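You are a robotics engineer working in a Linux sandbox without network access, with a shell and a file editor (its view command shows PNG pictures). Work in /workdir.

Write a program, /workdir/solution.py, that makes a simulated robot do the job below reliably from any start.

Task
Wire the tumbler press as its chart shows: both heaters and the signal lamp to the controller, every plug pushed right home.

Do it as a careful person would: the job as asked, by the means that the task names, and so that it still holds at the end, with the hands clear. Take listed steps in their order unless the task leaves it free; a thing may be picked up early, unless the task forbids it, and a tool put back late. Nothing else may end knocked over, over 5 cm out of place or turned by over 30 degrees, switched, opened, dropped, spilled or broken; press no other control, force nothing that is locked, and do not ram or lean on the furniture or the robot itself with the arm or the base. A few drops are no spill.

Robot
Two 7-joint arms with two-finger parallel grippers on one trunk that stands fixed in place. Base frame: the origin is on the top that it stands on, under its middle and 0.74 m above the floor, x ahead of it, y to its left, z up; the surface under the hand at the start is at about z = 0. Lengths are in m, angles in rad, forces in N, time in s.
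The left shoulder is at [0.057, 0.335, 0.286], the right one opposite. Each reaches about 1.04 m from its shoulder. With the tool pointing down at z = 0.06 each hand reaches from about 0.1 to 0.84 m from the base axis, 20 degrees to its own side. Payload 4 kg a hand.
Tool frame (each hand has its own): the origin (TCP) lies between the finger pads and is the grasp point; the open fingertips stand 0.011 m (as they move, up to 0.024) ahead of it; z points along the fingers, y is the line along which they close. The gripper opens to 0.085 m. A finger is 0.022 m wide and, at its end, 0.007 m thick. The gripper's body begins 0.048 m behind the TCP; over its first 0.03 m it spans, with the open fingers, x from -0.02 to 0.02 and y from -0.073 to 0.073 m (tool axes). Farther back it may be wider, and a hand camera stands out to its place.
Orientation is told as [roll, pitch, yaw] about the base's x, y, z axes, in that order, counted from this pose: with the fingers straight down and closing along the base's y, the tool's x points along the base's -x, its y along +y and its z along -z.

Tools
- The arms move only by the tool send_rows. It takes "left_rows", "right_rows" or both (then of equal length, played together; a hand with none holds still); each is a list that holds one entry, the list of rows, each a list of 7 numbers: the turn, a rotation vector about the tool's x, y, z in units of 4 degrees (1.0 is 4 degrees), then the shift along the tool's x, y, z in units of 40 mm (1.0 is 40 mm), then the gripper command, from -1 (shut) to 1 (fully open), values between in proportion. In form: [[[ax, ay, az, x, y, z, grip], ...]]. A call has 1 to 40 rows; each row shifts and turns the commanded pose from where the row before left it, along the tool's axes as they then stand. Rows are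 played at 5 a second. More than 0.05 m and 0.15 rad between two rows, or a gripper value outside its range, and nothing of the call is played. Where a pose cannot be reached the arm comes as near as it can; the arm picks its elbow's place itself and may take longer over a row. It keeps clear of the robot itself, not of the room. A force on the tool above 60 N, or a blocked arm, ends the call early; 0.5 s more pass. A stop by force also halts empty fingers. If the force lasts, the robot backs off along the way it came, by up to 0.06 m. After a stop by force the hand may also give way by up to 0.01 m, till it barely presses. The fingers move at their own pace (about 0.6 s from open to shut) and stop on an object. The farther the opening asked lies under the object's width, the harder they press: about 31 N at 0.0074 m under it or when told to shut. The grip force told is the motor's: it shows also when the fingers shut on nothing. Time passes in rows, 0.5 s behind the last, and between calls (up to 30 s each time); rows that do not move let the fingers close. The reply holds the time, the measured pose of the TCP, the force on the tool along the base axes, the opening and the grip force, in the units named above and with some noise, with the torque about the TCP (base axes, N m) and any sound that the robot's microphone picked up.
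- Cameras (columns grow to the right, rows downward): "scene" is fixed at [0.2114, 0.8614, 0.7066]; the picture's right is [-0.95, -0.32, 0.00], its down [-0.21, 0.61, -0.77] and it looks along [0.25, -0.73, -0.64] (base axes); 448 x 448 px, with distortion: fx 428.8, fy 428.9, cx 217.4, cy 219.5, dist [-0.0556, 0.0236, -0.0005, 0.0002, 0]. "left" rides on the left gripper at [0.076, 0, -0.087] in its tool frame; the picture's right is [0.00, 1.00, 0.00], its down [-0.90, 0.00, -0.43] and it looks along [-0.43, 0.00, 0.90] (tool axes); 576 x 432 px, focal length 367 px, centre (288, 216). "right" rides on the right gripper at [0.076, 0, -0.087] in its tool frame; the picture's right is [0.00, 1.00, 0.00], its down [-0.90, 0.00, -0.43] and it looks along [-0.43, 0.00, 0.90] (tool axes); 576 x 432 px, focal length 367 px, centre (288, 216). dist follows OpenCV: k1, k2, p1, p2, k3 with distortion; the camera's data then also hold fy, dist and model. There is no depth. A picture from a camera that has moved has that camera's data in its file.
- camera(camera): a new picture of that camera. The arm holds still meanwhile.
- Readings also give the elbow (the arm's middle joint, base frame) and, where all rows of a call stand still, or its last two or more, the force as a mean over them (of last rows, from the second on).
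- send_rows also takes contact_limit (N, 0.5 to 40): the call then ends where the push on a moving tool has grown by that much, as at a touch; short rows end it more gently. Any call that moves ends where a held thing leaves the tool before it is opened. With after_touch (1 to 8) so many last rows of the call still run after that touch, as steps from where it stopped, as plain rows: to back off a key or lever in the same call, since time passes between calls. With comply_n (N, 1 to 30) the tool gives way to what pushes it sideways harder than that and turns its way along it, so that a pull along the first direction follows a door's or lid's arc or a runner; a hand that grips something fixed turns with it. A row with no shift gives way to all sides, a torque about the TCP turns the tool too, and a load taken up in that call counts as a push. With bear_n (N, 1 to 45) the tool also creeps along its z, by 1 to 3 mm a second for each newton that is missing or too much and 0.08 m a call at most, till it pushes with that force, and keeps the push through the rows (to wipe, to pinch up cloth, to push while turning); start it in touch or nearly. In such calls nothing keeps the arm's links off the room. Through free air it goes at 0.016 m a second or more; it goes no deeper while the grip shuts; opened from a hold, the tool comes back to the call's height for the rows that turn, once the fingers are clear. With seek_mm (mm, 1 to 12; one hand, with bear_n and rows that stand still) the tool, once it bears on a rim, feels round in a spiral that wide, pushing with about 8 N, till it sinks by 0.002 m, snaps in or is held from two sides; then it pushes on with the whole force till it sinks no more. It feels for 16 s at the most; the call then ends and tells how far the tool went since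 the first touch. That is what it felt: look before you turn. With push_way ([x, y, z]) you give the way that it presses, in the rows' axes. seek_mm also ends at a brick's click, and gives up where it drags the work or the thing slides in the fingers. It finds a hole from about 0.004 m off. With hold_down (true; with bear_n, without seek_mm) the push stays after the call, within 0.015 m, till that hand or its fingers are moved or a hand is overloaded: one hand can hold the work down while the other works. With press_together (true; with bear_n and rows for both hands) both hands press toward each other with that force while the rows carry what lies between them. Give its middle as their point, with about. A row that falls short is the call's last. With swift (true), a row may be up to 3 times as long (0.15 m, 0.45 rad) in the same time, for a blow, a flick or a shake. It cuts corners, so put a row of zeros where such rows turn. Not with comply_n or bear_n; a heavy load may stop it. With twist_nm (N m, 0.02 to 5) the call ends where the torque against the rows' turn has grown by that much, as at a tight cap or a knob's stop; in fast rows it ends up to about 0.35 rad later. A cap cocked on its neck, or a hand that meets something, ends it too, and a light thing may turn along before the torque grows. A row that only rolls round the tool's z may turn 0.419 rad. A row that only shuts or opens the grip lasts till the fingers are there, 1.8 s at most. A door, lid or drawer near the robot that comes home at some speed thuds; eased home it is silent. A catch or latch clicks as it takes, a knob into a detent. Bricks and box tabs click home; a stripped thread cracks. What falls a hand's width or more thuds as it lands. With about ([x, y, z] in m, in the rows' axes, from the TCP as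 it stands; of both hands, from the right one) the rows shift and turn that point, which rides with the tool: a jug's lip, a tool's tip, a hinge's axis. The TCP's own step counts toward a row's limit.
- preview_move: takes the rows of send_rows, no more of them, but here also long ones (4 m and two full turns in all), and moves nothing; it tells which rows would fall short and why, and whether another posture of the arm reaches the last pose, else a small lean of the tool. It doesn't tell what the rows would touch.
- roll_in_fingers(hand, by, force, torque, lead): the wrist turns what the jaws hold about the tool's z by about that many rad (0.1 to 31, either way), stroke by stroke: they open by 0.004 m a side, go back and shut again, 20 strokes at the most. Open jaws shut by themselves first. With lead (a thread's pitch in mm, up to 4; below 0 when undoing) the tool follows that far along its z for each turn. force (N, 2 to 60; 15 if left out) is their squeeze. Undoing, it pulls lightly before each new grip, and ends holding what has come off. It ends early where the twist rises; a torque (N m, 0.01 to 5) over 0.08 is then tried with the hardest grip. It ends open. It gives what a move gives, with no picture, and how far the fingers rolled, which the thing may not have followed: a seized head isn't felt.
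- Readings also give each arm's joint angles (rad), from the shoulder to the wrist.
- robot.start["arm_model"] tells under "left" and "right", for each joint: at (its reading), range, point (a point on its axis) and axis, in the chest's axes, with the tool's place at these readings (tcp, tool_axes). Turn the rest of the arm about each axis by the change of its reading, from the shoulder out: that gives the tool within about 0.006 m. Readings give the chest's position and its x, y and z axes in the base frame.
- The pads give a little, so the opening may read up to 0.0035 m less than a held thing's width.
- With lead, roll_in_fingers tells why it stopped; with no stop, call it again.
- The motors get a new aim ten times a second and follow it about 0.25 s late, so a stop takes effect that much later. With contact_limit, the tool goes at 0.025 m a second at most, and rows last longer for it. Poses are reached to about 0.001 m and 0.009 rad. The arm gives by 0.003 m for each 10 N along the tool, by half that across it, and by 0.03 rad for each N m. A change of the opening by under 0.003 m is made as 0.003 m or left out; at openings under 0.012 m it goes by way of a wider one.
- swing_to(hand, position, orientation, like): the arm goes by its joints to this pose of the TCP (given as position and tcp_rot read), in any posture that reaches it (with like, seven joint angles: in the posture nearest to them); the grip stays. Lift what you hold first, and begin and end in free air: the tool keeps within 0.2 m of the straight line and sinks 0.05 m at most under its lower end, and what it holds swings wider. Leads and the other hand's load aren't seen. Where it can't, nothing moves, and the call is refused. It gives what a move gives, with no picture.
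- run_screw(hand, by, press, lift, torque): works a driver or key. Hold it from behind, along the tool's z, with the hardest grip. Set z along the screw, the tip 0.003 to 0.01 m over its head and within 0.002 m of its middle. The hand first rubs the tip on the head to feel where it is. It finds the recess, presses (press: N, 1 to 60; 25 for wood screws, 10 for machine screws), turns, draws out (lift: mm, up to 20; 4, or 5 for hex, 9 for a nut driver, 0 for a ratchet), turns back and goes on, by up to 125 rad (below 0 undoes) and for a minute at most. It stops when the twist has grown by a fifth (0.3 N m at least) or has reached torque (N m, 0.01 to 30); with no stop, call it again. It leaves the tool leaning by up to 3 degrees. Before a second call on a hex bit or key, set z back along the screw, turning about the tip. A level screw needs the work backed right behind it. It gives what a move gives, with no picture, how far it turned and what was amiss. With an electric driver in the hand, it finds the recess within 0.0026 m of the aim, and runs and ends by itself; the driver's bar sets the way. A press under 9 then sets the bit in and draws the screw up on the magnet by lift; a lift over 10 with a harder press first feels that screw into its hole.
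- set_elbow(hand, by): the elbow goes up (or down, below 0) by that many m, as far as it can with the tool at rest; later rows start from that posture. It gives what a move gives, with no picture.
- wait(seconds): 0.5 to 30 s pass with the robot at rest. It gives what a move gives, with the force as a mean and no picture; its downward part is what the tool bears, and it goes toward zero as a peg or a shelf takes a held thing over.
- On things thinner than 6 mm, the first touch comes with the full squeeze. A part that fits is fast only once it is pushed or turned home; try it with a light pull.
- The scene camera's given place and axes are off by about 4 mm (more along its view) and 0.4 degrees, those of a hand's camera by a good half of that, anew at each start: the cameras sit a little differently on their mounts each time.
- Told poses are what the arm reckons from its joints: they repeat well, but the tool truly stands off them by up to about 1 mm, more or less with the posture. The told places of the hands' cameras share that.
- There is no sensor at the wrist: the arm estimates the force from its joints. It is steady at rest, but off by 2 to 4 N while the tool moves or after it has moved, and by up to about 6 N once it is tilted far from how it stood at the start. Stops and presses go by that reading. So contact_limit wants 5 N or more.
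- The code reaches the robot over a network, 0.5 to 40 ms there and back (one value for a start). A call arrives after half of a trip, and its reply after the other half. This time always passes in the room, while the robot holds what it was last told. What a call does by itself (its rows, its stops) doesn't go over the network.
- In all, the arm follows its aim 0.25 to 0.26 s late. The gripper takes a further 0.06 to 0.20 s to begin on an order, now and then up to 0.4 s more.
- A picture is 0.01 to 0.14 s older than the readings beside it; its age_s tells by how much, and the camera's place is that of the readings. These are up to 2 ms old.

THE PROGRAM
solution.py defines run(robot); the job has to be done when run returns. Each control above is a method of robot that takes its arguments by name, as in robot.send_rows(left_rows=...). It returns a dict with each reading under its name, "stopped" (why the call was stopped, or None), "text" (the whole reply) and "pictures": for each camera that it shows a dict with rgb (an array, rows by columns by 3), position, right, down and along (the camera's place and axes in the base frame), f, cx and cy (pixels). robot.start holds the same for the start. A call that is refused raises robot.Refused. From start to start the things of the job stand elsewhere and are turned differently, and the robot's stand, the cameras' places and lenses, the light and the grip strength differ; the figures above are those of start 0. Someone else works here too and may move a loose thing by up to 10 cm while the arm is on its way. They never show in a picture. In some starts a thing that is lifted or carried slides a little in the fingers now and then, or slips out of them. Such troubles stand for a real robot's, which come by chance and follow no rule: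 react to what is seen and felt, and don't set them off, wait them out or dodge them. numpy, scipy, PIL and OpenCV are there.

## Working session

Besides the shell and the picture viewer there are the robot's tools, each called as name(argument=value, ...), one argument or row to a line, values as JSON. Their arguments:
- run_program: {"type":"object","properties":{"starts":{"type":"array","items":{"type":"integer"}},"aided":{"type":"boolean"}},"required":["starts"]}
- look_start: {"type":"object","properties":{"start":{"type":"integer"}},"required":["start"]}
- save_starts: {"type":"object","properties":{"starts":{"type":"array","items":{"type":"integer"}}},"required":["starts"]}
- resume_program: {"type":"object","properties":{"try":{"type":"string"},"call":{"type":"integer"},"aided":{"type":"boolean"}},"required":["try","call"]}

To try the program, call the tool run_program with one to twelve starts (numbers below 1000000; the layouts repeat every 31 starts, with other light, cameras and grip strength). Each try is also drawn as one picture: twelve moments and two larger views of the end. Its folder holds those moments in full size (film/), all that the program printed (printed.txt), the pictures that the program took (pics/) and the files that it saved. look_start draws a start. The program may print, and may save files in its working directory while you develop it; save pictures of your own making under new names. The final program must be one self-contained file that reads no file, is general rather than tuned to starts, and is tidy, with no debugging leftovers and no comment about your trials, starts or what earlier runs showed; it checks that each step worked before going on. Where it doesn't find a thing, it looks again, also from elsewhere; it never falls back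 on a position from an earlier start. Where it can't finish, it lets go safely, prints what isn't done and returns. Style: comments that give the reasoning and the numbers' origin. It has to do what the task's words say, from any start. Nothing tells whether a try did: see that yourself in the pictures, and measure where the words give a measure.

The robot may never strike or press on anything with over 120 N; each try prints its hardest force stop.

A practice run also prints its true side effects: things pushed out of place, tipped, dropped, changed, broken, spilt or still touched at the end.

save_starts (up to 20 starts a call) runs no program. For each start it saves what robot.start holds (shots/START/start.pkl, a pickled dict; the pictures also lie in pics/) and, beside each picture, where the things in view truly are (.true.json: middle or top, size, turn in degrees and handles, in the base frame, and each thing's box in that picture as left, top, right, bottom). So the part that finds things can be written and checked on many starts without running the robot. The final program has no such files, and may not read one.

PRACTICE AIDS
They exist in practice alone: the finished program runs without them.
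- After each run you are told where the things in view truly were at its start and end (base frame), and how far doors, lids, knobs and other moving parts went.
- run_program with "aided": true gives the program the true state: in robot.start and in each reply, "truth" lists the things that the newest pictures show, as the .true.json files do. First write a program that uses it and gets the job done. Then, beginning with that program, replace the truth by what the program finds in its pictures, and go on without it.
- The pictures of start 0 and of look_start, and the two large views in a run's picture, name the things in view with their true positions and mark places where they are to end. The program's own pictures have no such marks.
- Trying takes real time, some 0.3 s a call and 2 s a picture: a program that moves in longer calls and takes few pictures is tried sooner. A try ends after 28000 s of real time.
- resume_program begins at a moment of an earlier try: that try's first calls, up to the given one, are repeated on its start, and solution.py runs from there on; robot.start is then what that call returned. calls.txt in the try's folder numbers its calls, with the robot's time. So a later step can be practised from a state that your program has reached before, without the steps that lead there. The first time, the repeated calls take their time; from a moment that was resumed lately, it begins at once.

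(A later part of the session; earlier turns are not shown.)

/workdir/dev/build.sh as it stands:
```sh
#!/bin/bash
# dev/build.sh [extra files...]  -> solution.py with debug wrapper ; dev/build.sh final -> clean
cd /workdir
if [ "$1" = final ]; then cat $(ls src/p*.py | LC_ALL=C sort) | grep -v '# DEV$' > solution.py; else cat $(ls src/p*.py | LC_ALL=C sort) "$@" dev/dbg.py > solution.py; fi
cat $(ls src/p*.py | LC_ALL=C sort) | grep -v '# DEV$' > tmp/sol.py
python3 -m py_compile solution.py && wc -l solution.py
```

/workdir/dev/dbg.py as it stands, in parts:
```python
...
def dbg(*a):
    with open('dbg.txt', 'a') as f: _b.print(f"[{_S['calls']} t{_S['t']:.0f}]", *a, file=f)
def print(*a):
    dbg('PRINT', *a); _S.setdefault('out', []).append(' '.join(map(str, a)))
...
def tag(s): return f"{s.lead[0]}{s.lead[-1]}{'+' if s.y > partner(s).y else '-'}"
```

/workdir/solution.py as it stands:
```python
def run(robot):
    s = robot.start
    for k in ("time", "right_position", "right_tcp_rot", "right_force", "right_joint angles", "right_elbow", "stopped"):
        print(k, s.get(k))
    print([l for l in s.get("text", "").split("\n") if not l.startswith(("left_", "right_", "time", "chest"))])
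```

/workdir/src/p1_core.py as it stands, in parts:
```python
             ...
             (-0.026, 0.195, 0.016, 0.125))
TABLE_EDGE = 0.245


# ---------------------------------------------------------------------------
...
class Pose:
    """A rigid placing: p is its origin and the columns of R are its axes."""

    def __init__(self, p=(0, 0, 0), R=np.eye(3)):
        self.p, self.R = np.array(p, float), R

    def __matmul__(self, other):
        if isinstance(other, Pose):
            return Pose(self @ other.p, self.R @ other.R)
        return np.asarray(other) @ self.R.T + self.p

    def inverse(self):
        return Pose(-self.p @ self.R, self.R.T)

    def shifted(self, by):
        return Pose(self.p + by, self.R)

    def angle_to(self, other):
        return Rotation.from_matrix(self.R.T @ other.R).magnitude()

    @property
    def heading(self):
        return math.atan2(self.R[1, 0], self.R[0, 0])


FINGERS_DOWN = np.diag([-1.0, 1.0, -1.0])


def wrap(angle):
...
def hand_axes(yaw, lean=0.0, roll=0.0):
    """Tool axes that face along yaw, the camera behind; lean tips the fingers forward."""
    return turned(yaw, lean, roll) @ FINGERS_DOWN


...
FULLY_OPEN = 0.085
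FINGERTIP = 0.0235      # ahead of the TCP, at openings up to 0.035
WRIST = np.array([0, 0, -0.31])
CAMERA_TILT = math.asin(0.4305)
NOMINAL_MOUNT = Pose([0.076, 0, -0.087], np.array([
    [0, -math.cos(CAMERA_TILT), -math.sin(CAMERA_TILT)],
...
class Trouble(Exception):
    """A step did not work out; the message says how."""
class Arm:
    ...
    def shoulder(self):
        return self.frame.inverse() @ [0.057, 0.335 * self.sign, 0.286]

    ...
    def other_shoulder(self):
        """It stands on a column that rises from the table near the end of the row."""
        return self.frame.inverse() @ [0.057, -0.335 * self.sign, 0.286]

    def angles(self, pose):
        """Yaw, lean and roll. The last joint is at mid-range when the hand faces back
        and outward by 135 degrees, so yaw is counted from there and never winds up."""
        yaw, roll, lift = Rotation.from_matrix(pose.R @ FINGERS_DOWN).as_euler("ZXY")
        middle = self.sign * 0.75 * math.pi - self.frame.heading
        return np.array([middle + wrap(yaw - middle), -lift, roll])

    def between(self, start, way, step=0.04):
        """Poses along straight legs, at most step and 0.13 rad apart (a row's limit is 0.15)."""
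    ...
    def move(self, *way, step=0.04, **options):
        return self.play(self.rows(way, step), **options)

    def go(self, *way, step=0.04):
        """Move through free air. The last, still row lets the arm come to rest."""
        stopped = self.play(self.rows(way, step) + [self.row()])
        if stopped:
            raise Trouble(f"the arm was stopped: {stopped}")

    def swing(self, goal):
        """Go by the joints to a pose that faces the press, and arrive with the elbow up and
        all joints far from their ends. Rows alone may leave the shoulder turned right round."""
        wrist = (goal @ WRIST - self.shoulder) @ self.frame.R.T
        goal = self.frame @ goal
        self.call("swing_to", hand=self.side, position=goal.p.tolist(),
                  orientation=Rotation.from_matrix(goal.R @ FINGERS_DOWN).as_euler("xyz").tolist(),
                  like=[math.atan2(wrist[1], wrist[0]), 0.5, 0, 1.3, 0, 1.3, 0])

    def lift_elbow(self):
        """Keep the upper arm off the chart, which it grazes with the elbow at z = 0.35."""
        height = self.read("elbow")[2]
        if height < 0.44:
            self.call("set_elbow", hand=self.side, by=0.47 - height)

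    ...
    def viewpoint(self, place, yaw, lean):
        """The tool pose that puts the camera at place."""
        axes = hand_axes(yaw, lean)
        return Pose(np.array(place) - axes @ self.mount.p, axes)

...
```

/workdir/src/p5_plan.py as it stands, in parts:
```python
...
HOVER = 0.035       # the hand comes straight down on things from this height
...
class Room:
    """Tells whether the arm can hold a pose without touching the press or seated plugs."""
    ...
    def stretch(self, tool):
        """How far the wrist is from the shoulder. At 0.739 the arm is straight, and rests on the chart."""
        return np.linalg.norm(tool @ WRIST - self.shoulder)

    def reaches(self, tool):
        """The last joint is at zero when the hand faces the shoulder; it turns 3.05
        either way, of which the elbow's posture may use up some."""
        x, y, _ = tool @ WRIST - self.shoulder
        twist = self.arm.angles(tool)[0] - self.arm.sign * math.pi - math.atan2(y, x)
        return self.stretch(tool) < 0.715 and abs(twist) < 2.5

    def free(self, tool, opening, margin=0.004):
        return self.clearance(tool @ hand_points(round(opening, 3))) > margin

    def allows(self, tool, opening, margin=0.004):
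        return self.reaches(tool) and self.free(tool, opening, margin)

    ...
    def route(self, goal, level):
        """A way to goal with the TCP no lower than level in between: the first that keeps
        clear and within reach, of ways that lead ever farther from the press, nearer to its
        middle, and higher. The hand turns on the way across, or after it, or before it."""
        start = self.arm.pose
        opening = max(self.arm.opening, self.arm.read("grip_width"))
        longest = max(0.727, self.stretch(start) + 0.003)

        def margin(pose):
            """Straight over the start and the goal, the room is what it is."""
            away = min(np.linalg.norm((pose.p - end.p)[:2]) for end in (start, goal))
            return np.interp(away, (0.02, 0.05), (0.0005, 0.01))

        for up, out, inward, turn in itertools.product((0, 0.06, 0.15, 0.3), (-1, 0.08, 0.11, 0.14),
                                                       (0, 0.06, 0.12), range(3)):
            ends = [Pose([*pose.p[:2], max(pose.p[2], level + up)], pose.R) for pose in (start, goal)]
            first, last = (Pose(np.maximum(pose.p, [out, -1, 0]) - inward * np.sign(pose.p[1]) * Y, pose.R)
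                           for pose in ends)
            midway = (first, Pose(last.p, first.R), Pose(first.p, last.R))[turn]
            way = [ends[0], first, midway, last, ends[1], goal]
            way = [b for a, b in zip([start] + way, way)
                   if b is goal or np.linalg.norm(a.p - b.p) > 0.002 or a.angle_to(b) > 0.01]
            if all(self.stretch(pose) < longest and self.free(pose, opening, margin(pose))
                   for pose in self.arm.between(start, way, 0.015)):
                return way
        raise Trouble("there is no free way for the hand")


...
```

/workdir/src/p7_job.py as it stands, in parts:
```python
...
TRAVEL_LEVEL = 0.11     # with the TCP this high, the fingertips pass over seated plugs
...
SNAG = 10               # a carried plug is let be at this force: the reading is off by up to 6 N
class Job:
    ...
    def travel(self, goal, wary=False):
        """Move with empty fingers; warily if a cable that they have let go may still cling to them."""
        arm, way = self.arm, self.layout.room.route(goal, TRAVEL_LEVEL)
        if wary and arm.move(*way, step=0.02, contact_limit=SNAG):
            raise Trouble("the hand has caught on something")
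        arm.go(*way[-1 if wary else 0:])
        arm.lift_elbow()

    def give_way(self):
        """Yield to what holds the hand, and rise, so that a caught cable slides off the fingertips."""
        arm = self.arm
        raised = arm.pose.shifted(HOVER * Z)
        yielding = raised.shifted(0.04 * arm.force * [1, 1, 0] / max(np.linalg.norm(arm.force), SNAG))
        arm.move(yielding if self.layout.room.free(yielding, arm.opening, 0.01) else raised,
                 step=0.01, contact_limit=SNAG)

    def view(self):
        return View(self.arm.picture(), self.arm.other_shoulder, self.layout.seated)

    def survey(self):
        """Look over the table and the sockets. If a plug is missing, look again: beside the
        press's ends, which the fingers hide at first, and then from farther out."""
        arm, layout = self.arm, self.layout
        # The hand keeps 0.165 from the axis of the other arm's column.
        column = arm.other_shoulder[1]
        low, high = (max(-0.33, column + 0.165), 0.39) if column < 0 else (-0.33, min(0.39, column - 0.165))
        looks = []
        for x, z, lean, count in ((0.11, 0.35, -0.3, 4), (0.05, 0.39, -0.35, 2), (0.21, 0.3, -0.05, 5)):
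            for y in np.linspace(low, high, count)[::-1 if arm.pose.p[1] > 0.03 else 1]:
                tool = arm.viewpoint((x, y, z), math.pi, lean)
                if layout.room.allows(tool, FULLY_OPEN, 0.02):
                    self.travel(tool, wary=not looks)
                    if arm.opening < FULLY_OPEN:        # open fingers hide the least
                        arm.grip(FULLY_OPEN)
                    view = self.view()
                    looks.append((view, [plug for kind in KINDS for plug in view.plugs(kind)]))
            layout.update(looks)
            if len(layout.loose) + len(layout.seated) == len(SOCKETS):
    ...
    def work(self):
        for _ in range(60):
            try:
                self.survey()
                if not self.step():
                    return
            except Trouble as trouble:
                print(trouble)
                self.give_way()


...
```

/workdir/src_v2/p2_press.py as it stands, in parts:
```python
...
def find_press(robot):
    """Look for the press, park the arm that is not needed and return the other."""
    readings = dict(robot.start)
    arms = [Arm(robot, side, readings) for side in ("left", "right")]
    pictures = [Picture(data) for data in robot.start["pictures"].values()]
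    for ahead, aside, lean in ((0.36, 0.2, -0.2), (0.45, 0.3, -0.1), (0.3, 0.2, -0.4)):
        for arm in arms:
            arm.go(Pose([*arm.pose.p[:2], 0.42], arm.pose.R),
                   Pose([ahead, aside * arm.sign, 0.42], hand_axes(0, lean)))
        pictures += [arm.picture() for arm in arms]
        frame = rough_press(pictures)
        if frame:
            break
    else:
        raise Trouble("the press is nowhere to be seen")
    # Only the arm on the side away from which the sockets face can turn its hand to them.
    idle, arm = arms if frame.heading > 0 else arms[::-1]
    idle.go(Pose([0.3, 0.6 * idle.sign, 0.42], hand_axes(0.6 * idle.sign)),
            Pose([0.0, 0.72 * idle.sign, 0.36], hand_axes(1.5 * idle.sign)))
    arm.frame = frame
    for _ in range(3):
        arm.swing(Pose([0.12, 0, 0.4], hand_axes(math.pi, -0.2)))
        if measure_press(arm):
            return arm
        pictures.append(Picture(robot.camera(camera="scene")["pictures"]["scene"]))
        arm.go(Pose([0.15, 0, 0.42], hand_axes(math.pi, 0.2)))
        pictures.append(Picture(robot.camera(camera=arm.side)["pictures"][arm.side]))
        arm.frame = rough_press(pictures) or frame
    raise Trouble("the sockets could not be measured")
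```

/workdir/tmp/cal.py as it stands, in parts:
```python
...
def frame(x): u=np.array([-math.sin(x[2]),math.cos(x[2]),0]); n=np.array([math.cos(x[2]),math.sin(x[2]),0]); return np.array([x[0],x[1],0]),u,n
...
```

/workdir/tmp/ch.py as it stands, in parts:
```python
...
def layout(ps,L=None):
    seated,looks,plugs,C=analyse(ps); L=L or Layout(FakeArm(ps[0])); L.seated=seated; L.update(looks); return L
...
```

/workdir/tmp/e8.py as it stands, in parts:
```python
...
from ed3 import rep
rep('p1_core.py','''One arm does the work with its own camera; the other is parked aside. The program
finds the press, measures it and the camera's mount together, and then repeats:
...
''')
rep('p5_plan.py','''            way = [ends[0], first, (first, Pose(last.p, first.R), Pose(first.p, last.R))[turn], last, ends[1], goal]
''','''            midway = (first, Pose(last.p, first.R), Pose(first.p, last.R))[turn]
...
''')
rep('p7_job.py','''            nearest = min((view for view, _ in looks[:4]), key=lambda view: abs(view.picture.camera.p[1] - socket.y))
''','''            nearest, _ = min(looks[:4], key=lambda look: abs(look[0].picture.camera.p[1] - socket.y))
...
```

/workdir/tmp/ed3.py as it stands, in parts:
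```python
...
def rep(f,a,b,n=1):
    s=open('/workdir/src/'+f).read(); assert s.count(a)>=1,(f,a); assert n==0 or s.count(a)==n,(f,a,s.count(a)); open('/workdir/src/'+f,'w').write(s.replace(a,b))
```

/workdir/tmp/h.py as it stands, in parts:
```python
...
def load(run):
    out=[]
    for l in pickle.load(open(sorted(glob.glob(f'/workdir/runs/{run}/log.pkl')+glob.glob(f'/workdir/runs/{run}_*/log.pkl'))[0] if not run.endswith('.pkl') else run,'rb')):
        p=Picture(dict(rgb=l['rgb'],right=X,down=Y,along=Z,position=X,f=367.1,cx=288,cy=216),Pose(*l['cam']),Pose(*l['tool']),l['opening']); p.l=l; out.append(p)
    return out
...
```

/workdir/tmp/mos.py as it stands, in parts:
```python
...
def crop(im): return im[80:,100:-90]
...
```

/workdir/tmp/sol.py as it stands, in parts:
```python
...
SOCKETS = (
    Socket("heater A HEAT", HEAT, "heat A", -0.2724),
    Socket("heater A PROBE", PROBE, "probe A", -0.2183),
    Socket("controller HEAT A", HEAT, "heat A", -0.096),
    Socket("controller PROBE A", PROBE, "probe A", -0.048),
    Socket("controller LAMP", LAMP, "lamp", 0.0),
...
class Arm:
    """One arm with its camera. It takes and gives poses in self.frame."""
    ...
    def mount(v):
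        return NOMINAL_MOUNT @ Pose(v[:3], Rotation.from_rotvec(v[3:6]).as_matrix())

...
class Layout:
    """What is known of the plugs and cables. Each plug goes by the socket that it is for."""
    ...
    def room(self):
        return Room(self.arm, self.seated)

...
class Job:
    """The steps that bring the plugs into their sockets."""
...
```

resume_program(
  try="029_start117",
  call=217,
)

```text
start 117: the program ran to its end; ended at 481 s after 0 calls; force stops 0; side effects: none; picture: runs/035_start117/film.png
truly, at the start (base frame, m): heater lead middle [0.59, -0.212, 0.004]; heater plug middle [0.71, -0.356, 0.008], turned -141.0 degrees; heater plug middle [0.474, -0.065, 0.008], turned 34.0 degrees; probe lead middle [0.581, -0.274, 0.003]; probe plug middle [0.715, -0.407, 0.006], turned -135.0 degrees; probe plug middle [0.449, -0.139, 0.006], turned 45.0 degrees; lamp lead middle [0.486, -0.048, 0.003]; lamp plug middle [0.614, -0.183, 0.006], turned -138.0 degrees; lamp plug middle [0.352, 0.079, 0.007], turned 53.0 degrees; heater lead middle [0.201, 0.115, 0.004]; heater plug middle [0.332, -0.017, 0.008], turned -135.0 degrees; heater plug middle [0.069, 0.248, 0.008], turned 45.0 degrees; probe lead middle [0.301, 0.172, 0.003]; probe plug middle [0.403, 0.016, 0.006], turned -149.0 degrees; probe plug middle [0.194, 0.326, 0.006], turned 35.0 degrees
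truly, at the end (base frame, m): heater lead middle [0.605, -0.222, 0.004]; heater plug middle [0.718, -0.369, 0.008], turned -141.0 degrees; heater plug middle [0.473, -0.099, 0.008], turned 59.0 degrees; probe lead middle [0.621, -0.221, 0.008]; probe plug middle [0.698, -0.393, 0.007], turned -152.0 degrees; probe plug middle [0.549, -0.048, 0.006], turned 26.0 degrees; lamp lead middle [0.526, -0.03, 0.004]; lamp plug middle [0.617, -0.184, 0.006], turned -138.0 degrees; lamp plug middle [0.421, 0.106, 0.008], turned 60.0 degrees; heater lead middle [0.347, 0.05, 0.013]; heater plug middle [0.379, -0.084, 0.046], turned 135.0 degrees; heater plug middle [0.2, 0.154, 0.008], turned 68.0 degrees; probe lead middle [0.402, 0.093, 0.014]; probe plug middle [0.343, -0.052, 0.045], turned 135.0 degrees; probe plug middle [0.309, 0.227, 0.007], turned 66.0 degrees
time 481.2
right_position [0.6439, -0.3531, 0.2809]
right_tcp_rot [0.0, 0.351, -2.356]
right_force [-0.3, 0.1, -0.1]
right_joint angles [2.339, -0.771, 1.965, 1.314, 0.531, 1.183, 0.518]
right_elbow [0.271, -0.528, 0.592]
stopped None
["right joints allow a turn about the tool's z of: [4.014, -2.967]"]
```

resume_program(
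  try="029_start117",
  call=307,
)

```text
start 117: the program ran to its end; ended at 629 s after 0 calls; force stops 0; side effects: none; picture: runs/036_start117/film.png
truly, at the start (base frame, m): heater lead middle [0.59, -0.212, 0.004]; heater plug middle [0.71, -0.356, 0.008], turned -141.0 degrees; heater plug middle [0.474, -0.065, 0.008], turned 34.0 degrees; probe lead middle [0.581, -0.274, 0.003]; probe plug middle [0.715, -0.407, 0.006], turned -135.0 degrees; probe plug middle [0.449, -0.139, 0.006], turned 45.0 degrees; lamp lead middle [0.486, -0.048, 0.003]; lamp plug middle [0.614, -0.183, 0.006], turned -138.0 degrees; lamp plug middle [0.352, 0.079, 0.007], turned 53.0 degrees; heater lead middle [0.201, 0.115, 0.004]; heater plug middle [0.332, -0.017, 0.008], turned -135.0 degrees; heater plug middle [0.069, 0.248, 0.008], turned 45.0 degrees; probe lead middle [0.301, 0.172, 0.003]; probe plug middle [0.403, 0.016, 0.006], turned -149.0 degrees; probe plug middle [0.194, 0.326, 0.006], turned 35.0 degrees
truly, at the end (base frame, m): heater lead middle [0.605, -0.222, 0.004]; heater plug middle [0.718, -0.369, 0.008], turned -141.0 degrees; heater plug middle [0.473, -0.099, 0.008], turned 59.0 degrees; probe lead middle [0.621, -0.221, 0.008]; probe plug middle [0.698, -0.393, 0.007], turned -152.0 degrees; probe plug middle [0.549, -0.048, 0.006], turned 26.0 degrees; lamp lead middle [0.526, -0.03, 0.004]; lamp plug middle [0.617, -0.184, 0.006], turned -138.0 degrees; lamp plug middle [0.421, 0.106, 0.008], turned 60.0 degrees; heater lead middle [0.347, 0.05, 0.013]; heater plug middle [0.379, -0.084, 0.046], turned 135.0 degrees; heater plug middle [0.2, 0.154, 0.008], turned 68.0 degrees; probe lead middle [0.402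, 0.093, 0.014]; probe plug middle [0.343, -0.052, 0.045], turned 135.0 degrees; probe plug middle [0.309, 0.227, 0.007], turned 66.0 degrees; extras box middle [-0.191, -0.106, 0.02], turned -45.0 degrees
time 628.9
right_position [0.113, 0.208, 0.0151]
right_tcp_rot [0.143, 0.059, -2.314]
right_force [0.1, 2.7, 10.3]
right_joint angles [1.527, 0.913, -0.049, 1.445, 0.246, 0.852, -0.902]
right_elbow [0.0801, 0.002, 0.5431]
stopped None
['right hand out of reach, approached as far as the arm can: row 1 (row 1: the arm would meet the other arm; short by 0.009 m and 0.0 rad)', "right joints allow a turn about the tool's z of: [0.0, 0.0]"]
```

```bash
cd /workdir && cp tmp/final_v2.py solution.py && python3 - <<'E'
from PIL import Image, ImageDraw
d='/workdir/runs/029_start117/pics/'
ns=(628,636,649,654,660,688,706,720,725)
m=Image.new('RGB',(576*3,330*3))
for i,n in enumerate(ns):
    im=Image.open(d+f'{n}_right.png').convert('RGB').crop((0,0,576,330)); ImageDraw.Draw(im).text((5,5),str(n),fill=(255,0,255)); m.paste(im,(576*(i%3),330*(i//3)))
m.save('/workdir/tmp/m.png')
E
cd tmp; cat frames.py plantest.py; python3 - <<'E'
import pickle,numpy as np
F=pickle.load(open('/workdir/tmp/frames.pkl','rb')); print(type(F), len(F), list(F.items())[0] if isinstance(F,dict) else F[0])
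E
```

```text
import pickle,glob,numpy as np,math
F={}
for f in sorted(glob.glob('/workdir/runs/0[12]*/log.pkl')):
    n=int(f.split('start')[1].split('/')[0].split('_')[0])
    try: L=pickle.load(open(f,'rb')); l=L[-1]; F[n]=(l['frame'],l['side'])
    except Exception as e: pass
pickle.dump(F,open('frames.pkl','wb'))
for n in sorted(F): print(n,F[n][0][0][:2].round(3),round(math.degrees(math.atan2(F[n][0][1][1,0],F[n][0][1][0,0]))),F[n][1],end=' | ')
from h import *
F=pickle.load(open('frames.pkl','rb')); rng=np.random.default_rng(0)
class A(Arm):
    pose=property(lambda s:s._p)
    def read(s,n): return s.opening
empty=np.zeros(PLAN.shape[:2]); fails=Counter()
for n in (0,1,2,8,11,12,14,22,28):
    a=A(None,F[n][1],{}); a.frame=Pose(*F[n][0])
    for s in SOCKETS:
        room=Room(a,set(SOCKETS)-{s}); ok=0; tot=0
        def rt(name,p,g,lv,op):
            a._p=p; a.opening=op
            try: room.route(g,lv); return 1
            except Trouble: fails[n,s.name,name]+=1; return 0
        look=a.viewpoint((0.11,0.15*np.sign(s.y),0.35),math.pi,-0.3)
        for k in range(12):
            pl=Plug(s.kind,Pose([rng.uniform(0.03,0.22),s.y+rng.uniform(-0.16,0.16),s.kind.height/2],turned(rng.uniform(-math.pi,math.pi))))
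            g=side_grip(room,empty,s,pl); tot+=1
            if not g: continue
            ok+=1; t=pl.pose@g.tool; rt('to',look,t.shifted(HOVER*Z),TRAVEL_LEVEL,g.opening)
            held=as_gripped(g.tool.inverse()).shifted([rng.normal()*0.0005,0,rng.normal()*0.0005]); st=seat(room,s,held)
            if st is None: fails[n,s.name,'seat']+=1; continue
            c=stage(room,st); rt('stage',t,c,c.p[2]+0.017,s.kind.width); b=st.shifted([s.kind.pin+0.004,0,0]); rt('before',c,b,0,s.kind.width); rt('back',b,c,0,s.kind.width); rt('out',st,b,0,s.kind.width)
            rt('up',st.shifted(HOVER*Z),look,TRAVEL_LEVEL,g.opening)
        if ok<4: print(n,s.name,'grips',ok,tot)
        t=rear_push(room,s)
        if t is None: fails[n,s.name,'rear']+=1
        else:
            room=Room(a,set(SOCKETS)); rt('rear to',look,t.shifted([s.kind.pin+0.002,0,HOVER]),TRAVEL_LEVEL,0.03); rt('rear up',t.shifted(HOVER*Z),look,TRAVEL_LEVEL,0.03)
print(fails)
<class 'dict'> 32 (6, ((array([ 0.40346534, -0.1265721 ,  0.        ]), array([[ 0.70833288, -0.70587855,  0.        ],
       [ 0.70587855,  0.70833288,  0.        ],
       [ 0.        ,  0.        ,  1.        ]])), 'right'))
```

View /workdir/tmp/m.png

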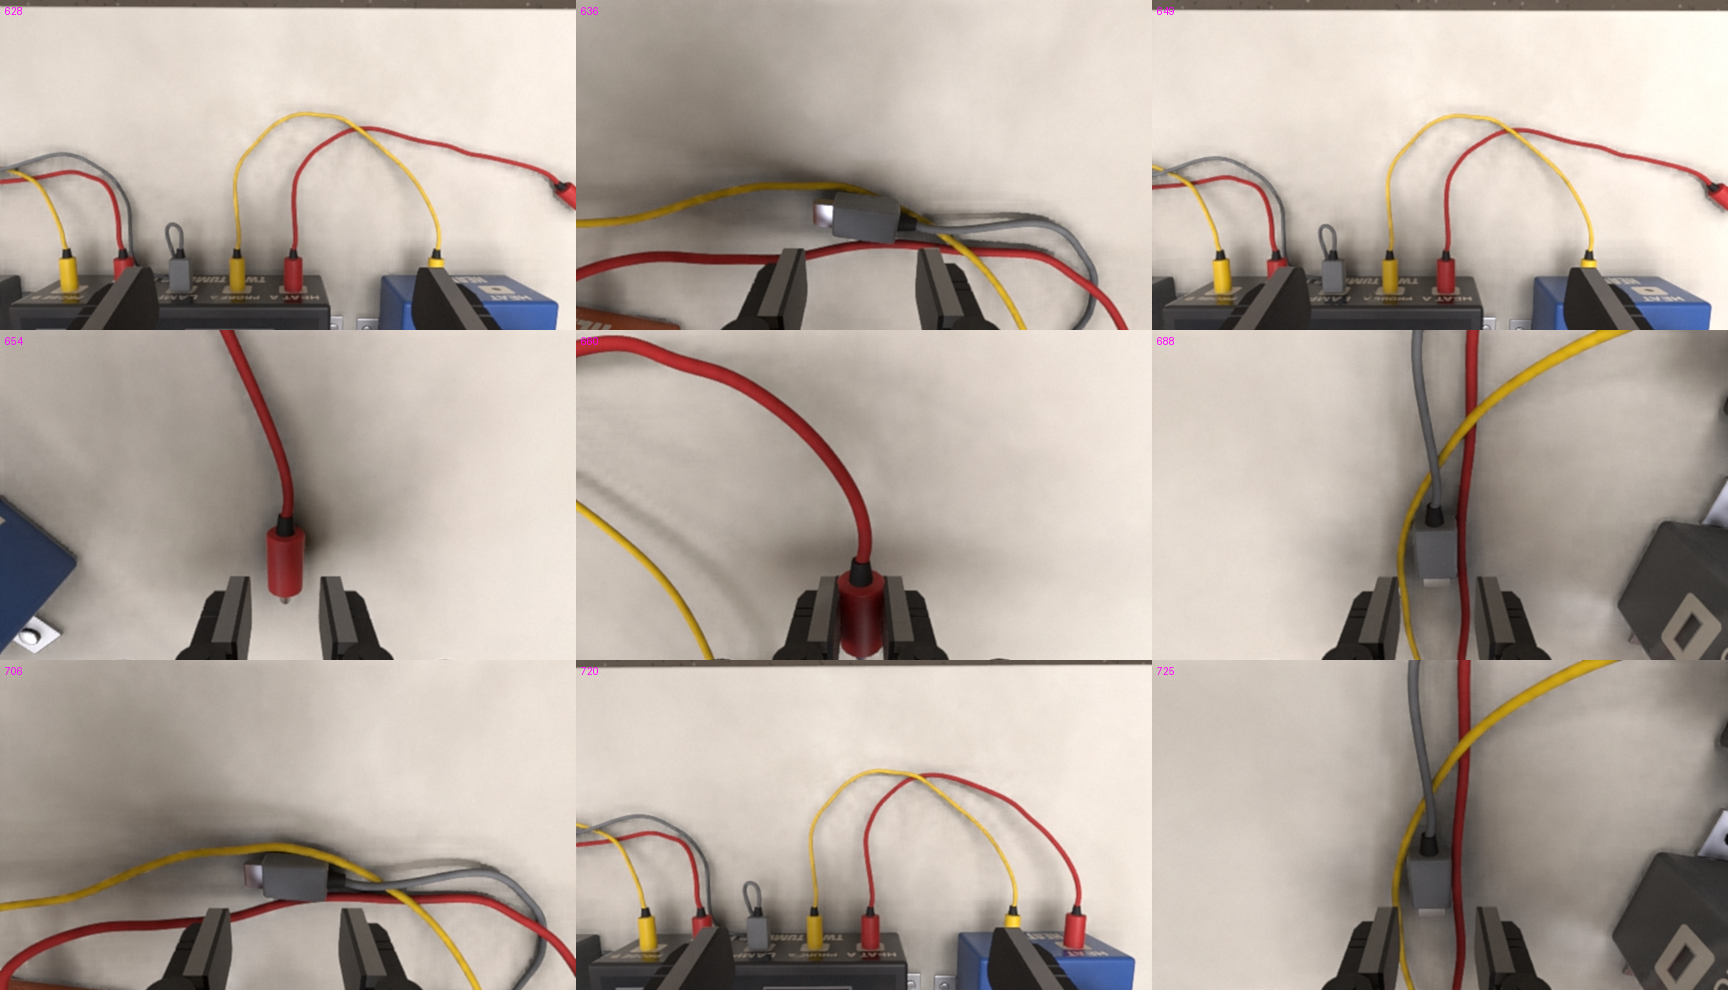

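```bash
cd /workdir && cat > tmp/e9.py <<'E'
import sys; sys.path.insert(0,'/workdir/tmp')
from ed3 import rep
rep('p1_core.py','''WRIST = np.array([0, 0, -0.31])
''','''WRIST = np.array([0, 0, -0.31])
UPPER_ARM, FOREARM = 0.421, 0.314       # these three are from the robot's arm model
''')
rep('p1_core.py','''    def angles(self, pose):
''','''    @property
    def twisted(self):
        """Whether the shoulder has flipped over backward, or has turned near its stop at 3.05."""
        turn, bend = self.read("joint angles")[:2]
        return bend < 0.05 or abs(turn) > 2.7

    def angles(self, pose):
''')
rep('p1_core.py','''    def swing(self, goal):
        """Go by the joints to a pose that faces the press, and arrive with the elbow up and
        all joints far from their ends. Rows alone may leave the shoulder turned right round."""
        wrist = (goal @ WRIST - self.shoulder) @ self.frame.R.T
''','''    def swing_home(self):
        """Go by the joints to a pose high before the press, and arrive with the elbow up and
        all joints far from their ends. Rows alone may leave the shoulder turned right round."""
        goal = Pose([0.12, 0, OVERHEAD], hand_axes(math.pi, -0.2))
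        wrist = (goal @ WRIST - self.shoulder) @ self.frame.R.T
''')
rep('p1_core.py','''like=[math.atan2(wrist[1], wrist[0]), 0.5, 0, 1.3, 0, 1.3, 0])''','''like=[-self.sign * math.atan2(wrist[1], wrist[0]), 0.5, 0, 1.3, 0, 1.3, 0])''')
rep('p1_core.py','''TABLE_EDGE = 0.245
''','''TABLE_EDGE = 0.245
OVERHEAD = 0.41         # a swing of the arm may sink by 0.05, and from here still clears the chart
''')
rep('p2_press.py','''        arm.swing(Pose([0.12, 0, 0.4], hand_axes(math.pi, -0.2)))
''','''        arm.swing_home()
''')
rep('p5_plan.py','''    def reaches(self, tool):
''','''    def leeway(self, tool):
        """How much nearer the wrist could come before the upper arm stands upright, where
        the shoulder may flip over."""
        return np.linalg.norm(tool @ WRIST - self.shoulder - UPPER_ARM * Z) - FOREARM

    def reaches(self, tool):
''')
rep('p5_plan.py','''        longest = max(0.727, self.stretch(start) + 0.003)
''','''        longest = max(0.727, self.stretch(start) + 0.003)
        tightest = min(0.07, self.leeway(start) - 0.01, self.leeway(goal) - 0.01)
''')
rep('p5_plan.py','''            if all(self.stretch(pose) < longest and self.free(pose, opening, margin(pose))
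                   for pose in self.arm.between(start, way, 0.015)):
''','''            if all(self.stretch(pose) < longest and self.leeway(pose) > tightest
                   and self.free(pose, opening, margin(pose))
                   for pose in self.arm.between(start, way, 0.015)):
''')
rep('p7_job.py','''        arm, way = self.arm, self.layout.room.route(goal, TRAVEL_LEVEL)
        if wary and arm.move(*way, step=0.02, contact_limit=SNAG):
            raise Trouble("the hand has caught on something")
        arm.go(*way[-1 if wary else 0:])
        arm.lift_elbow()

    def give_way(self):
        """Yield to what holds the hand, and rise, so that a caught cable slides off the fingertips."""
        arm = self.arm
        raised = arm.pose.shifted(HOVER * Z)
''','''        arm = self.arm
        if arm.twisted:
            self.untwist()
        way = self.layout.room.route(goal, TRAVEL_LEVEL)
        stopped = wary and arm.move(*way, step=0.02, contact_limit=SNAG)
        if stopped:
            raise Trouble(f"the hand did not get away: {stopped}")
        arm.go(*way[-1 if wary else 0:])
        arm.lift_elbow()

    def untwist(self):
        """Rise clear of the press and swing into a sound posture. At a joint's stop each
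        call gets only a part of the way up."""
        arm = self.arm
        top = Pose([*arm.pose.p[:2], OVERHEAD + 0.01], arm.pose.R)
        for _ in range(20):
            arm.move(top, step=0.02, contact_limit=SNAG)
            if arm.pose.p[2] > OVERHEAD:
                return arm.swing_home()
        raise Trouble("the arm cannot get out of its posture")

    def give_way(self):
        """Yield to what holds the hand, and rise, so that a caught cable slides off the
        fingertips. A lead that is plugged in at both ends reaches no higher than 0.25."""
        arm = self.arm
        raised = arm.pose.shifted(np.clip(0.25 - arm.pose.p[2], 0, HOVER) * Z)
''')
rep('p7_job.py','''        for _ in range(60):
''','''        for _ in range(80):     # ten plugs take some 15 steps
''')
E
python3 tmp/e9.py && dev/build.sh && cd tmp && cat > lee.py <<'E'
from h import *
F=pickle.load(open('frames.pkl','rb'))
class A(Arm):
    pose=property(lambda s:s._p)
    def read(s,n): return s.opening
seen=set()
for n in sorted(F):
    a=A(None,F[n][1],{}); a.frame=Pose(*F[n][0]); key=(a.side,)+tuple(a.shoulder[:2].round(2))
    if key in seen: continue
    seen.add(key); room=Room(a,set()); column=a.other_shoulder[1]
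    low, high = (max(-0.33, column + 0.165), 0.39) if column < 0 else (-0.33, min(0.39, column - 0.165))
    out=[]
    for d in (1,-1):
        a._p=Pose([0.12,0,0.41],hand_axes(math.pi,-0.2)); o=[]
        for x, z, lean, count in ((0.11, 0.35, -0.3, 4), (0.05, 0.39, -0.35, 2), (0.21, 0.3, -0.05, 5)):
            lo=9
            for y in np.linspace(low,high,count)[::d if count==4 else (-1 if a._p.p[1]>0.03 else 1)]:
                t=a.viewpoint((x,y,z),math.pi,lean)
                if room.allows(t,FULLY_OPEN,0.02):
                    w=room.route(t,TRAVEL_LEVEL); lo=min(lo,min(room.leeway(p) for p in a.between(a._p,w,0.015))); a._p=t
                else: o.append('skip')
            o.append(round(lo,3))
        out.append(o)
    print(n,key,out)
E
python3 lee.py | sed 's/np.float64//g'; python3 plantest.py; grep -h -A8 "ends" ../runs/0{26,27,30}*/dbg.txt | grep width | awk '{print $4}' | sort | uniq -c | tr '\n' ';'
```

```text
1821 solution.py
0 ('right', (-0.44), (0.05)) [[(0.131), (0.122), 'skip', (0.216)], [(0.131), (0.122), 'skip', (0.184)]]
1 ('right', (-0.39), (0.1)) [[(0.086), (0.075), (0.234)], [(0.086), (0.075), (0.138)]]
2 ('right', (-0.44), (0.15)) [[(0.131), (0.122), 'skip', (0.281)], [(0.131), (0.122), 'skip', (0.146)]]
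8 ('right', (-0.44), (0.1)) [[(0.132), (0.122), 'skip', (0.251)], [(0.132), (0.122), 'skip', (0.174)]]
11 ('left', (-0.39), (0.05)) [[(0.086), (0.075), (0.148)], [(0.086), (0.075), (0.169)]]
12 ('left', (-0.39), (-0.05)) [[(0.085), (0.075), (0.131)], [(0.085), (0.075), (0.234)]]
14 ('left', (-0.44), (0.0)) [[(0.132), (0.122), 'skip', (0.184)], [(0.132), (0.122), 'skip', (0.223)]]
22 ('right', (-0.39), (-0.0)) [[(0.085), (0.075), (0.161)], [(0.085), (0.075), (0.148)]]
28 ('right', (-0.39), (0.15)) [[(0.086), (0.075), 'skip', (0.234)], [(0.086), (0.075), 'skip', (0.107)]]
22 heater B PROBE grips 2 12
Counter()
      4 0.0;      1 0.0267;      2 0.0276;      1 0.0277;      4 0.0279;      9 0.028;     19 0.0281;      1 0.0282;      1 0.0353;      1 0.0356;
```

```bash
cd /workdir && cat > dev/mkres.py <<'E'
import sys,pickle,glob,numpy as np
# mkres.py LOGRUN "seated names,..." -> dev/xr.py (skips find_press, for resume)
l=pickle.load(open(glob.glob('/workdir/runs/'+sys.argv[1]+'*/log.pkl')[0],'rb'))[-1]
tp,tR=l['tool']; cp,cR=l['cam']; mp=(cp-tp)@tR; mR=tR.T@cR
open('/workdir/dev/xr.py','w').write(f'''

def find_press(robot):
    arm = Arm(robot, {l['side']!r}, dict(robot.start))
    arm.frame = Pose({l['frame'][0].tolist()}, np.array({l['frame'][1].tolist()}))
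    arm.mount = Pose({mp.tolist()}, np.array({mR.tolist()}))
    _S['arm'] = arm
    return arm
_jinit = Job.__init__
def _ji(self, arm):
    _jinit(self, arm)
    self.layout.seated |= {{s for s in SOCKETS if s.name in {sys.argv[2].split(',')!r}}}
    self.home |= self.layout.seated
Job.__init__ = _ji
''')
E
python3 dev/mkres.py 030_start117 "controller HEAT B,controller PROBE B" && dev/build.sh dev/xr.py; cat dev/xsab.py
```

```text
1835 solution.py

# ---- sabotage (dev only)
_R = {}
_step = Job.step; _look = Job.look_in_hand; _pick = Job.pick_up
def _rng(self):
    if 'r' not in _R:
        _R['r'] = np.random.default_rng(int(abs(self.arm.mount.p[0]) * 1e7)); r = _R['r']
        _R.update(pull=int(r.integers(2, 10)), part=r.random() < 0.3, drops=set(r.integers(1, 12, 2)), moves=set(r.integers(1, 12, 2)), looks=0, picks=0)
        dbg('PRINT', 'SABOTAGE plan', {k: v for k, v in _R.items() if k != 'r'})
    return _R['r']
def step(self):
    r = _rng(self); out = _step(self); arm = self.arm
    if len(self.layout.seated) == _R['pull'] and not _R.get('pulled'):
        _R['pulled'] = True
        s = sorted(self.layout.seated, key=lambda s: s.y)[r.integers(len(self.layout.seated))]
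        room = Room(arm, self.layout.seated - {s})
        for lean in (0.1, 0.25, 0.4):
            g = fingertips_at((-0.002, 0), 0.0013 - s.kind.height / 2, hand_axes(0, lean), 0.025)
            t = seat(room, s, as_gripped(g.inverse()), 0.003)
            if t: break
        try:
            arm.grip(s.kind.width + 0.009); self.travel(t.shifted(HOVER * Z)); arm.move(t, step=0.005, contact_limit=6); arm.grip(0)
            arm.move(arm.pose.shifted((0.008 if _R['part'] else 0.035) * X), step=0.002); arm.grip(0.03); arm.move(arm.pose.shifted(0.04 * Z))
            dbg('PRINT', 'SABOTAGE pulled', s.name, _R['part'])
        except Trouble as e: dbg('PRINT', 'SABOTAGE failed', e)
    return out
def look(self, kind):
    _R['looks'] += 1
    if _R['looks'] in _R['drops']:
        if _R['r'].random() < 0.5:
            dbg('PRINT', 'SABOTAGE drop before look'); self.arm.grip(0.03); self.arm.grip(0)
        else:
            _look(self, kind); dbg('PRINT', 'SABOTAGE drop after look'); self.arm.grip(0.03); self.arm.opening = 0; return
    _look(self, kind)
def pick(self, socket, grip):
    _R['picks'] += 1
    if _R['picks'] in _R['moves']:
        p = self.layout.loose[socket]; a = _R['r'].uniform(0, 6.28); d = _R['r'].uniform(0.008, 0.04)
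        dbg('PRINT', 'SABOTAGE belief moved', round(d * 1000), round(math.degrees(wrap(a - p.pose.heading))))
        q = p.pose.shifted([d * math.cos(a), d * math.sin(a), 0])
        if self.layout.room.admits(q @ grip.tool, grip.opening): self.layout.loose[socket] = Plug(p.kind, q, p.fit)
    _pick(self, socket, grip)
Job.step = step; Job.look_in_hand = look; Job.pick_up = pick
```

resume_program(
  try="029_start117",
  call=232,
  aided=true,
)

```text
start 117: the program ran to its end; ended at 1368 s after 469 calls; force stops 0; side effects: none; picture: runs/037_start117/film.png
truly, at the start (base frame, m): heater lead middle [0.59, -0.212, 0.004]; heater plug middle [0.71, -0.356, 0.008], turned -141.0 degrees; heater plug middle [0.474, -0.065, 0.008], turned 34.0 degrees; probe lead middle [0.581, -0.274, 0.003]; probe plug middle [0.715, -0.407, 0.006], turned -135.0 degrees; probe plug middle [0.449, -0.139, 0.006], turned 45.0 degrees; lamp lead middle [0.486, -0.048, 0.003]; lamp plug middle [0.614, -0.183, 0.006], turned -138.0 degrees; lamp plug middle [0.352, 0.079, 0.007], turned 53.0 degrees; heater lead middle [0.201, 0.115, 0.004]; heater plug middle [0.332, -0.017, 0.008], turned -135.0 degrees; heater plug middle [0.069, 0.248, 0.008], turned 45.0 degrees; probe lead middle [0.301, 0.172, 0.003]; probe plug middle [0.403, 0.016, 0.006], turned -149.0 degrees; probe plug middle [0.194, 0.326, 0.006], turned 35.0 degrees
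truly, at the end (base frame, m): heater lead middle [0.603, -0.18, 0.026]; heater plug middle [0.605, -0.31, 0.045], turned 133.0 degrees; heater plug middle [0.481, -0.186, 0.045], turned 134.0 degrees; probe lead middle [0.565, -0.143, 0.023]; probe plug middle [0.565, -0.274, 0.045], turned 134.0 degrees; probe plug middle [0.445, -0.153, 0.045], turned 135.0 degrees; lamp lead middle [0.398, 0.019, 0.023]; lamp plug middle [0.412, -0.117, 0.045], turned 137.0 degrees; lamp plug middle [0.275, 0.02, 0.045], turned 135.0 degrees; heater lead middle [0.338, 0.053, 0.027]; heater plug middle [0.378, -0.084, 0.045], turned 135.0 degrees; heater plug middle [0.195, 0.1, 0.045], turned 136.0 degrees; probe lead middle [0.303, 0.088, 0.03]; probe plug middle [0.343, -0.051, 0.045], turned 135.0 degrees; probe plug middle [0.155, 0.136, 0.045], turned 135.0 degrees
All ten plugs are home. | calls 469 t 1367.8 cpu 70
```

```bash
cd /workdir && dev/s 037 900; python3 - <<'E'
import pickle,glob,numpy as np
np.set_printoptions(precision=2,suppress=True,linewidth=200)
for j in pickle.load(open(glob.glob('/workdir/runs/037*/joints.pkl')[0],'rb'))[:9]: print(j[0],j[1],np.array(j[2]),j[4],j[6])
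E
cat > dev/xord.py <<'E'

# ---- order stress (dev only): one or two plugs are left till last
_choose = Layout.choose
def choose(self):
    if not hasattr(self, 'late'):
        r = np.random.default_rng(int(abs(self.arm.mount.p[0]) * 1e7))
        self.late = {SOCKETS[i] for i in r.choice([2, 3, 4, 4, 5, 6, 7, 7, 7], 2)}
        dbg('PRINT', 'LATE', [tag(s) for s in self.late])
    courses = self.courses
    if len(self.seated | self.late) < 10:
        class C(dict):
            def __contains__(s, k): return dict.__contains__(s, k) and k not in self.late
        self.courses = C(courses)
        c = _choose(self); self.courses = courses
        if c: return c
    return _choose(self)
Layout.choose = choose
E
dev/build.sh dev/xord.py
```

```text
037_start117 calls 469 t 1368 
    
    ?11 MISSING ['controller LAMP']
    ?15 MISSING ['controller LAMP']
    ?25 MISSING ['controller LAMP']
    25:lp+tips3.0 46:lp+S1.0 77:pA+tips3.0 97:lp-S1.0 135:hA+S1.0 168:hB+S 201:pB+S 234:pA+S 268:pA-S 301:hA-S 333:hA-rear0 346:pA-rear0 359:hA+rear0 373:pA+rear0 386:lp-rear0 400:hB-rear0 412:pB-rear0 423:lp+rear0 434:hB+rear0 446:pB+rear0 
    !469 All ten plugs are home.
1 send_rows [ 3.01 -0.49  1.46  1.44  0.68  1.51 -0.68] [0.06 0.15 0.42] [-0.5   0.78  0.1 ]
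2 swing_to [ 0.52  0.35 -0.07  1.12 -0.02  1.47  0.2 ] [ 0.12 -0.    0.41] [-2.4   0.14  0.3 ]
3 send_rows [ 1.34  0.44 -0.19  1.55  0.35  0.95 -0.89] [0.06 0.39 0.25] [-0.99  1.41 -0.5 ]
4 send_rows [ 1.33  0.44 -0.19  1.55  0.35  0.95 -0.89] [0.07 0.39 0.24] [-0.92  0.92 -0.5 ]
6 send_rows [ 0.77  0.23 -0.19  1.87  0.12  0.76 -0.24] [0.06 0.15 0.24] [-1.41 -0.28 -1.1 ]
8 send_rows [ 0.2   0.32 -0.13  1.74 -0.13  0.82  0.54] [ 0.07 -0.09  0.24] [-0.71  0.57 -0.1 ]
10 send_rows [-0.13  0.65 -0.07  1.18 -0.21  1.12  0.94] [ 0.06 -0.33  0.24] [-0.42  0.71  0.4 ]
12 send_rows [-0.25  0.53 -0.1   1.28 -0.26  1.13  1.04] [ 0.01 -0.33  0.28] [-1.63  0.21  1.1 ]
14 send_rows [ 1.35  0.31 -0.29  1.65  0.41  0.99 -1.02] [0.01 0.39 0.28] [-0.07  1.2  -0.4 ]
1838 solution.py
```

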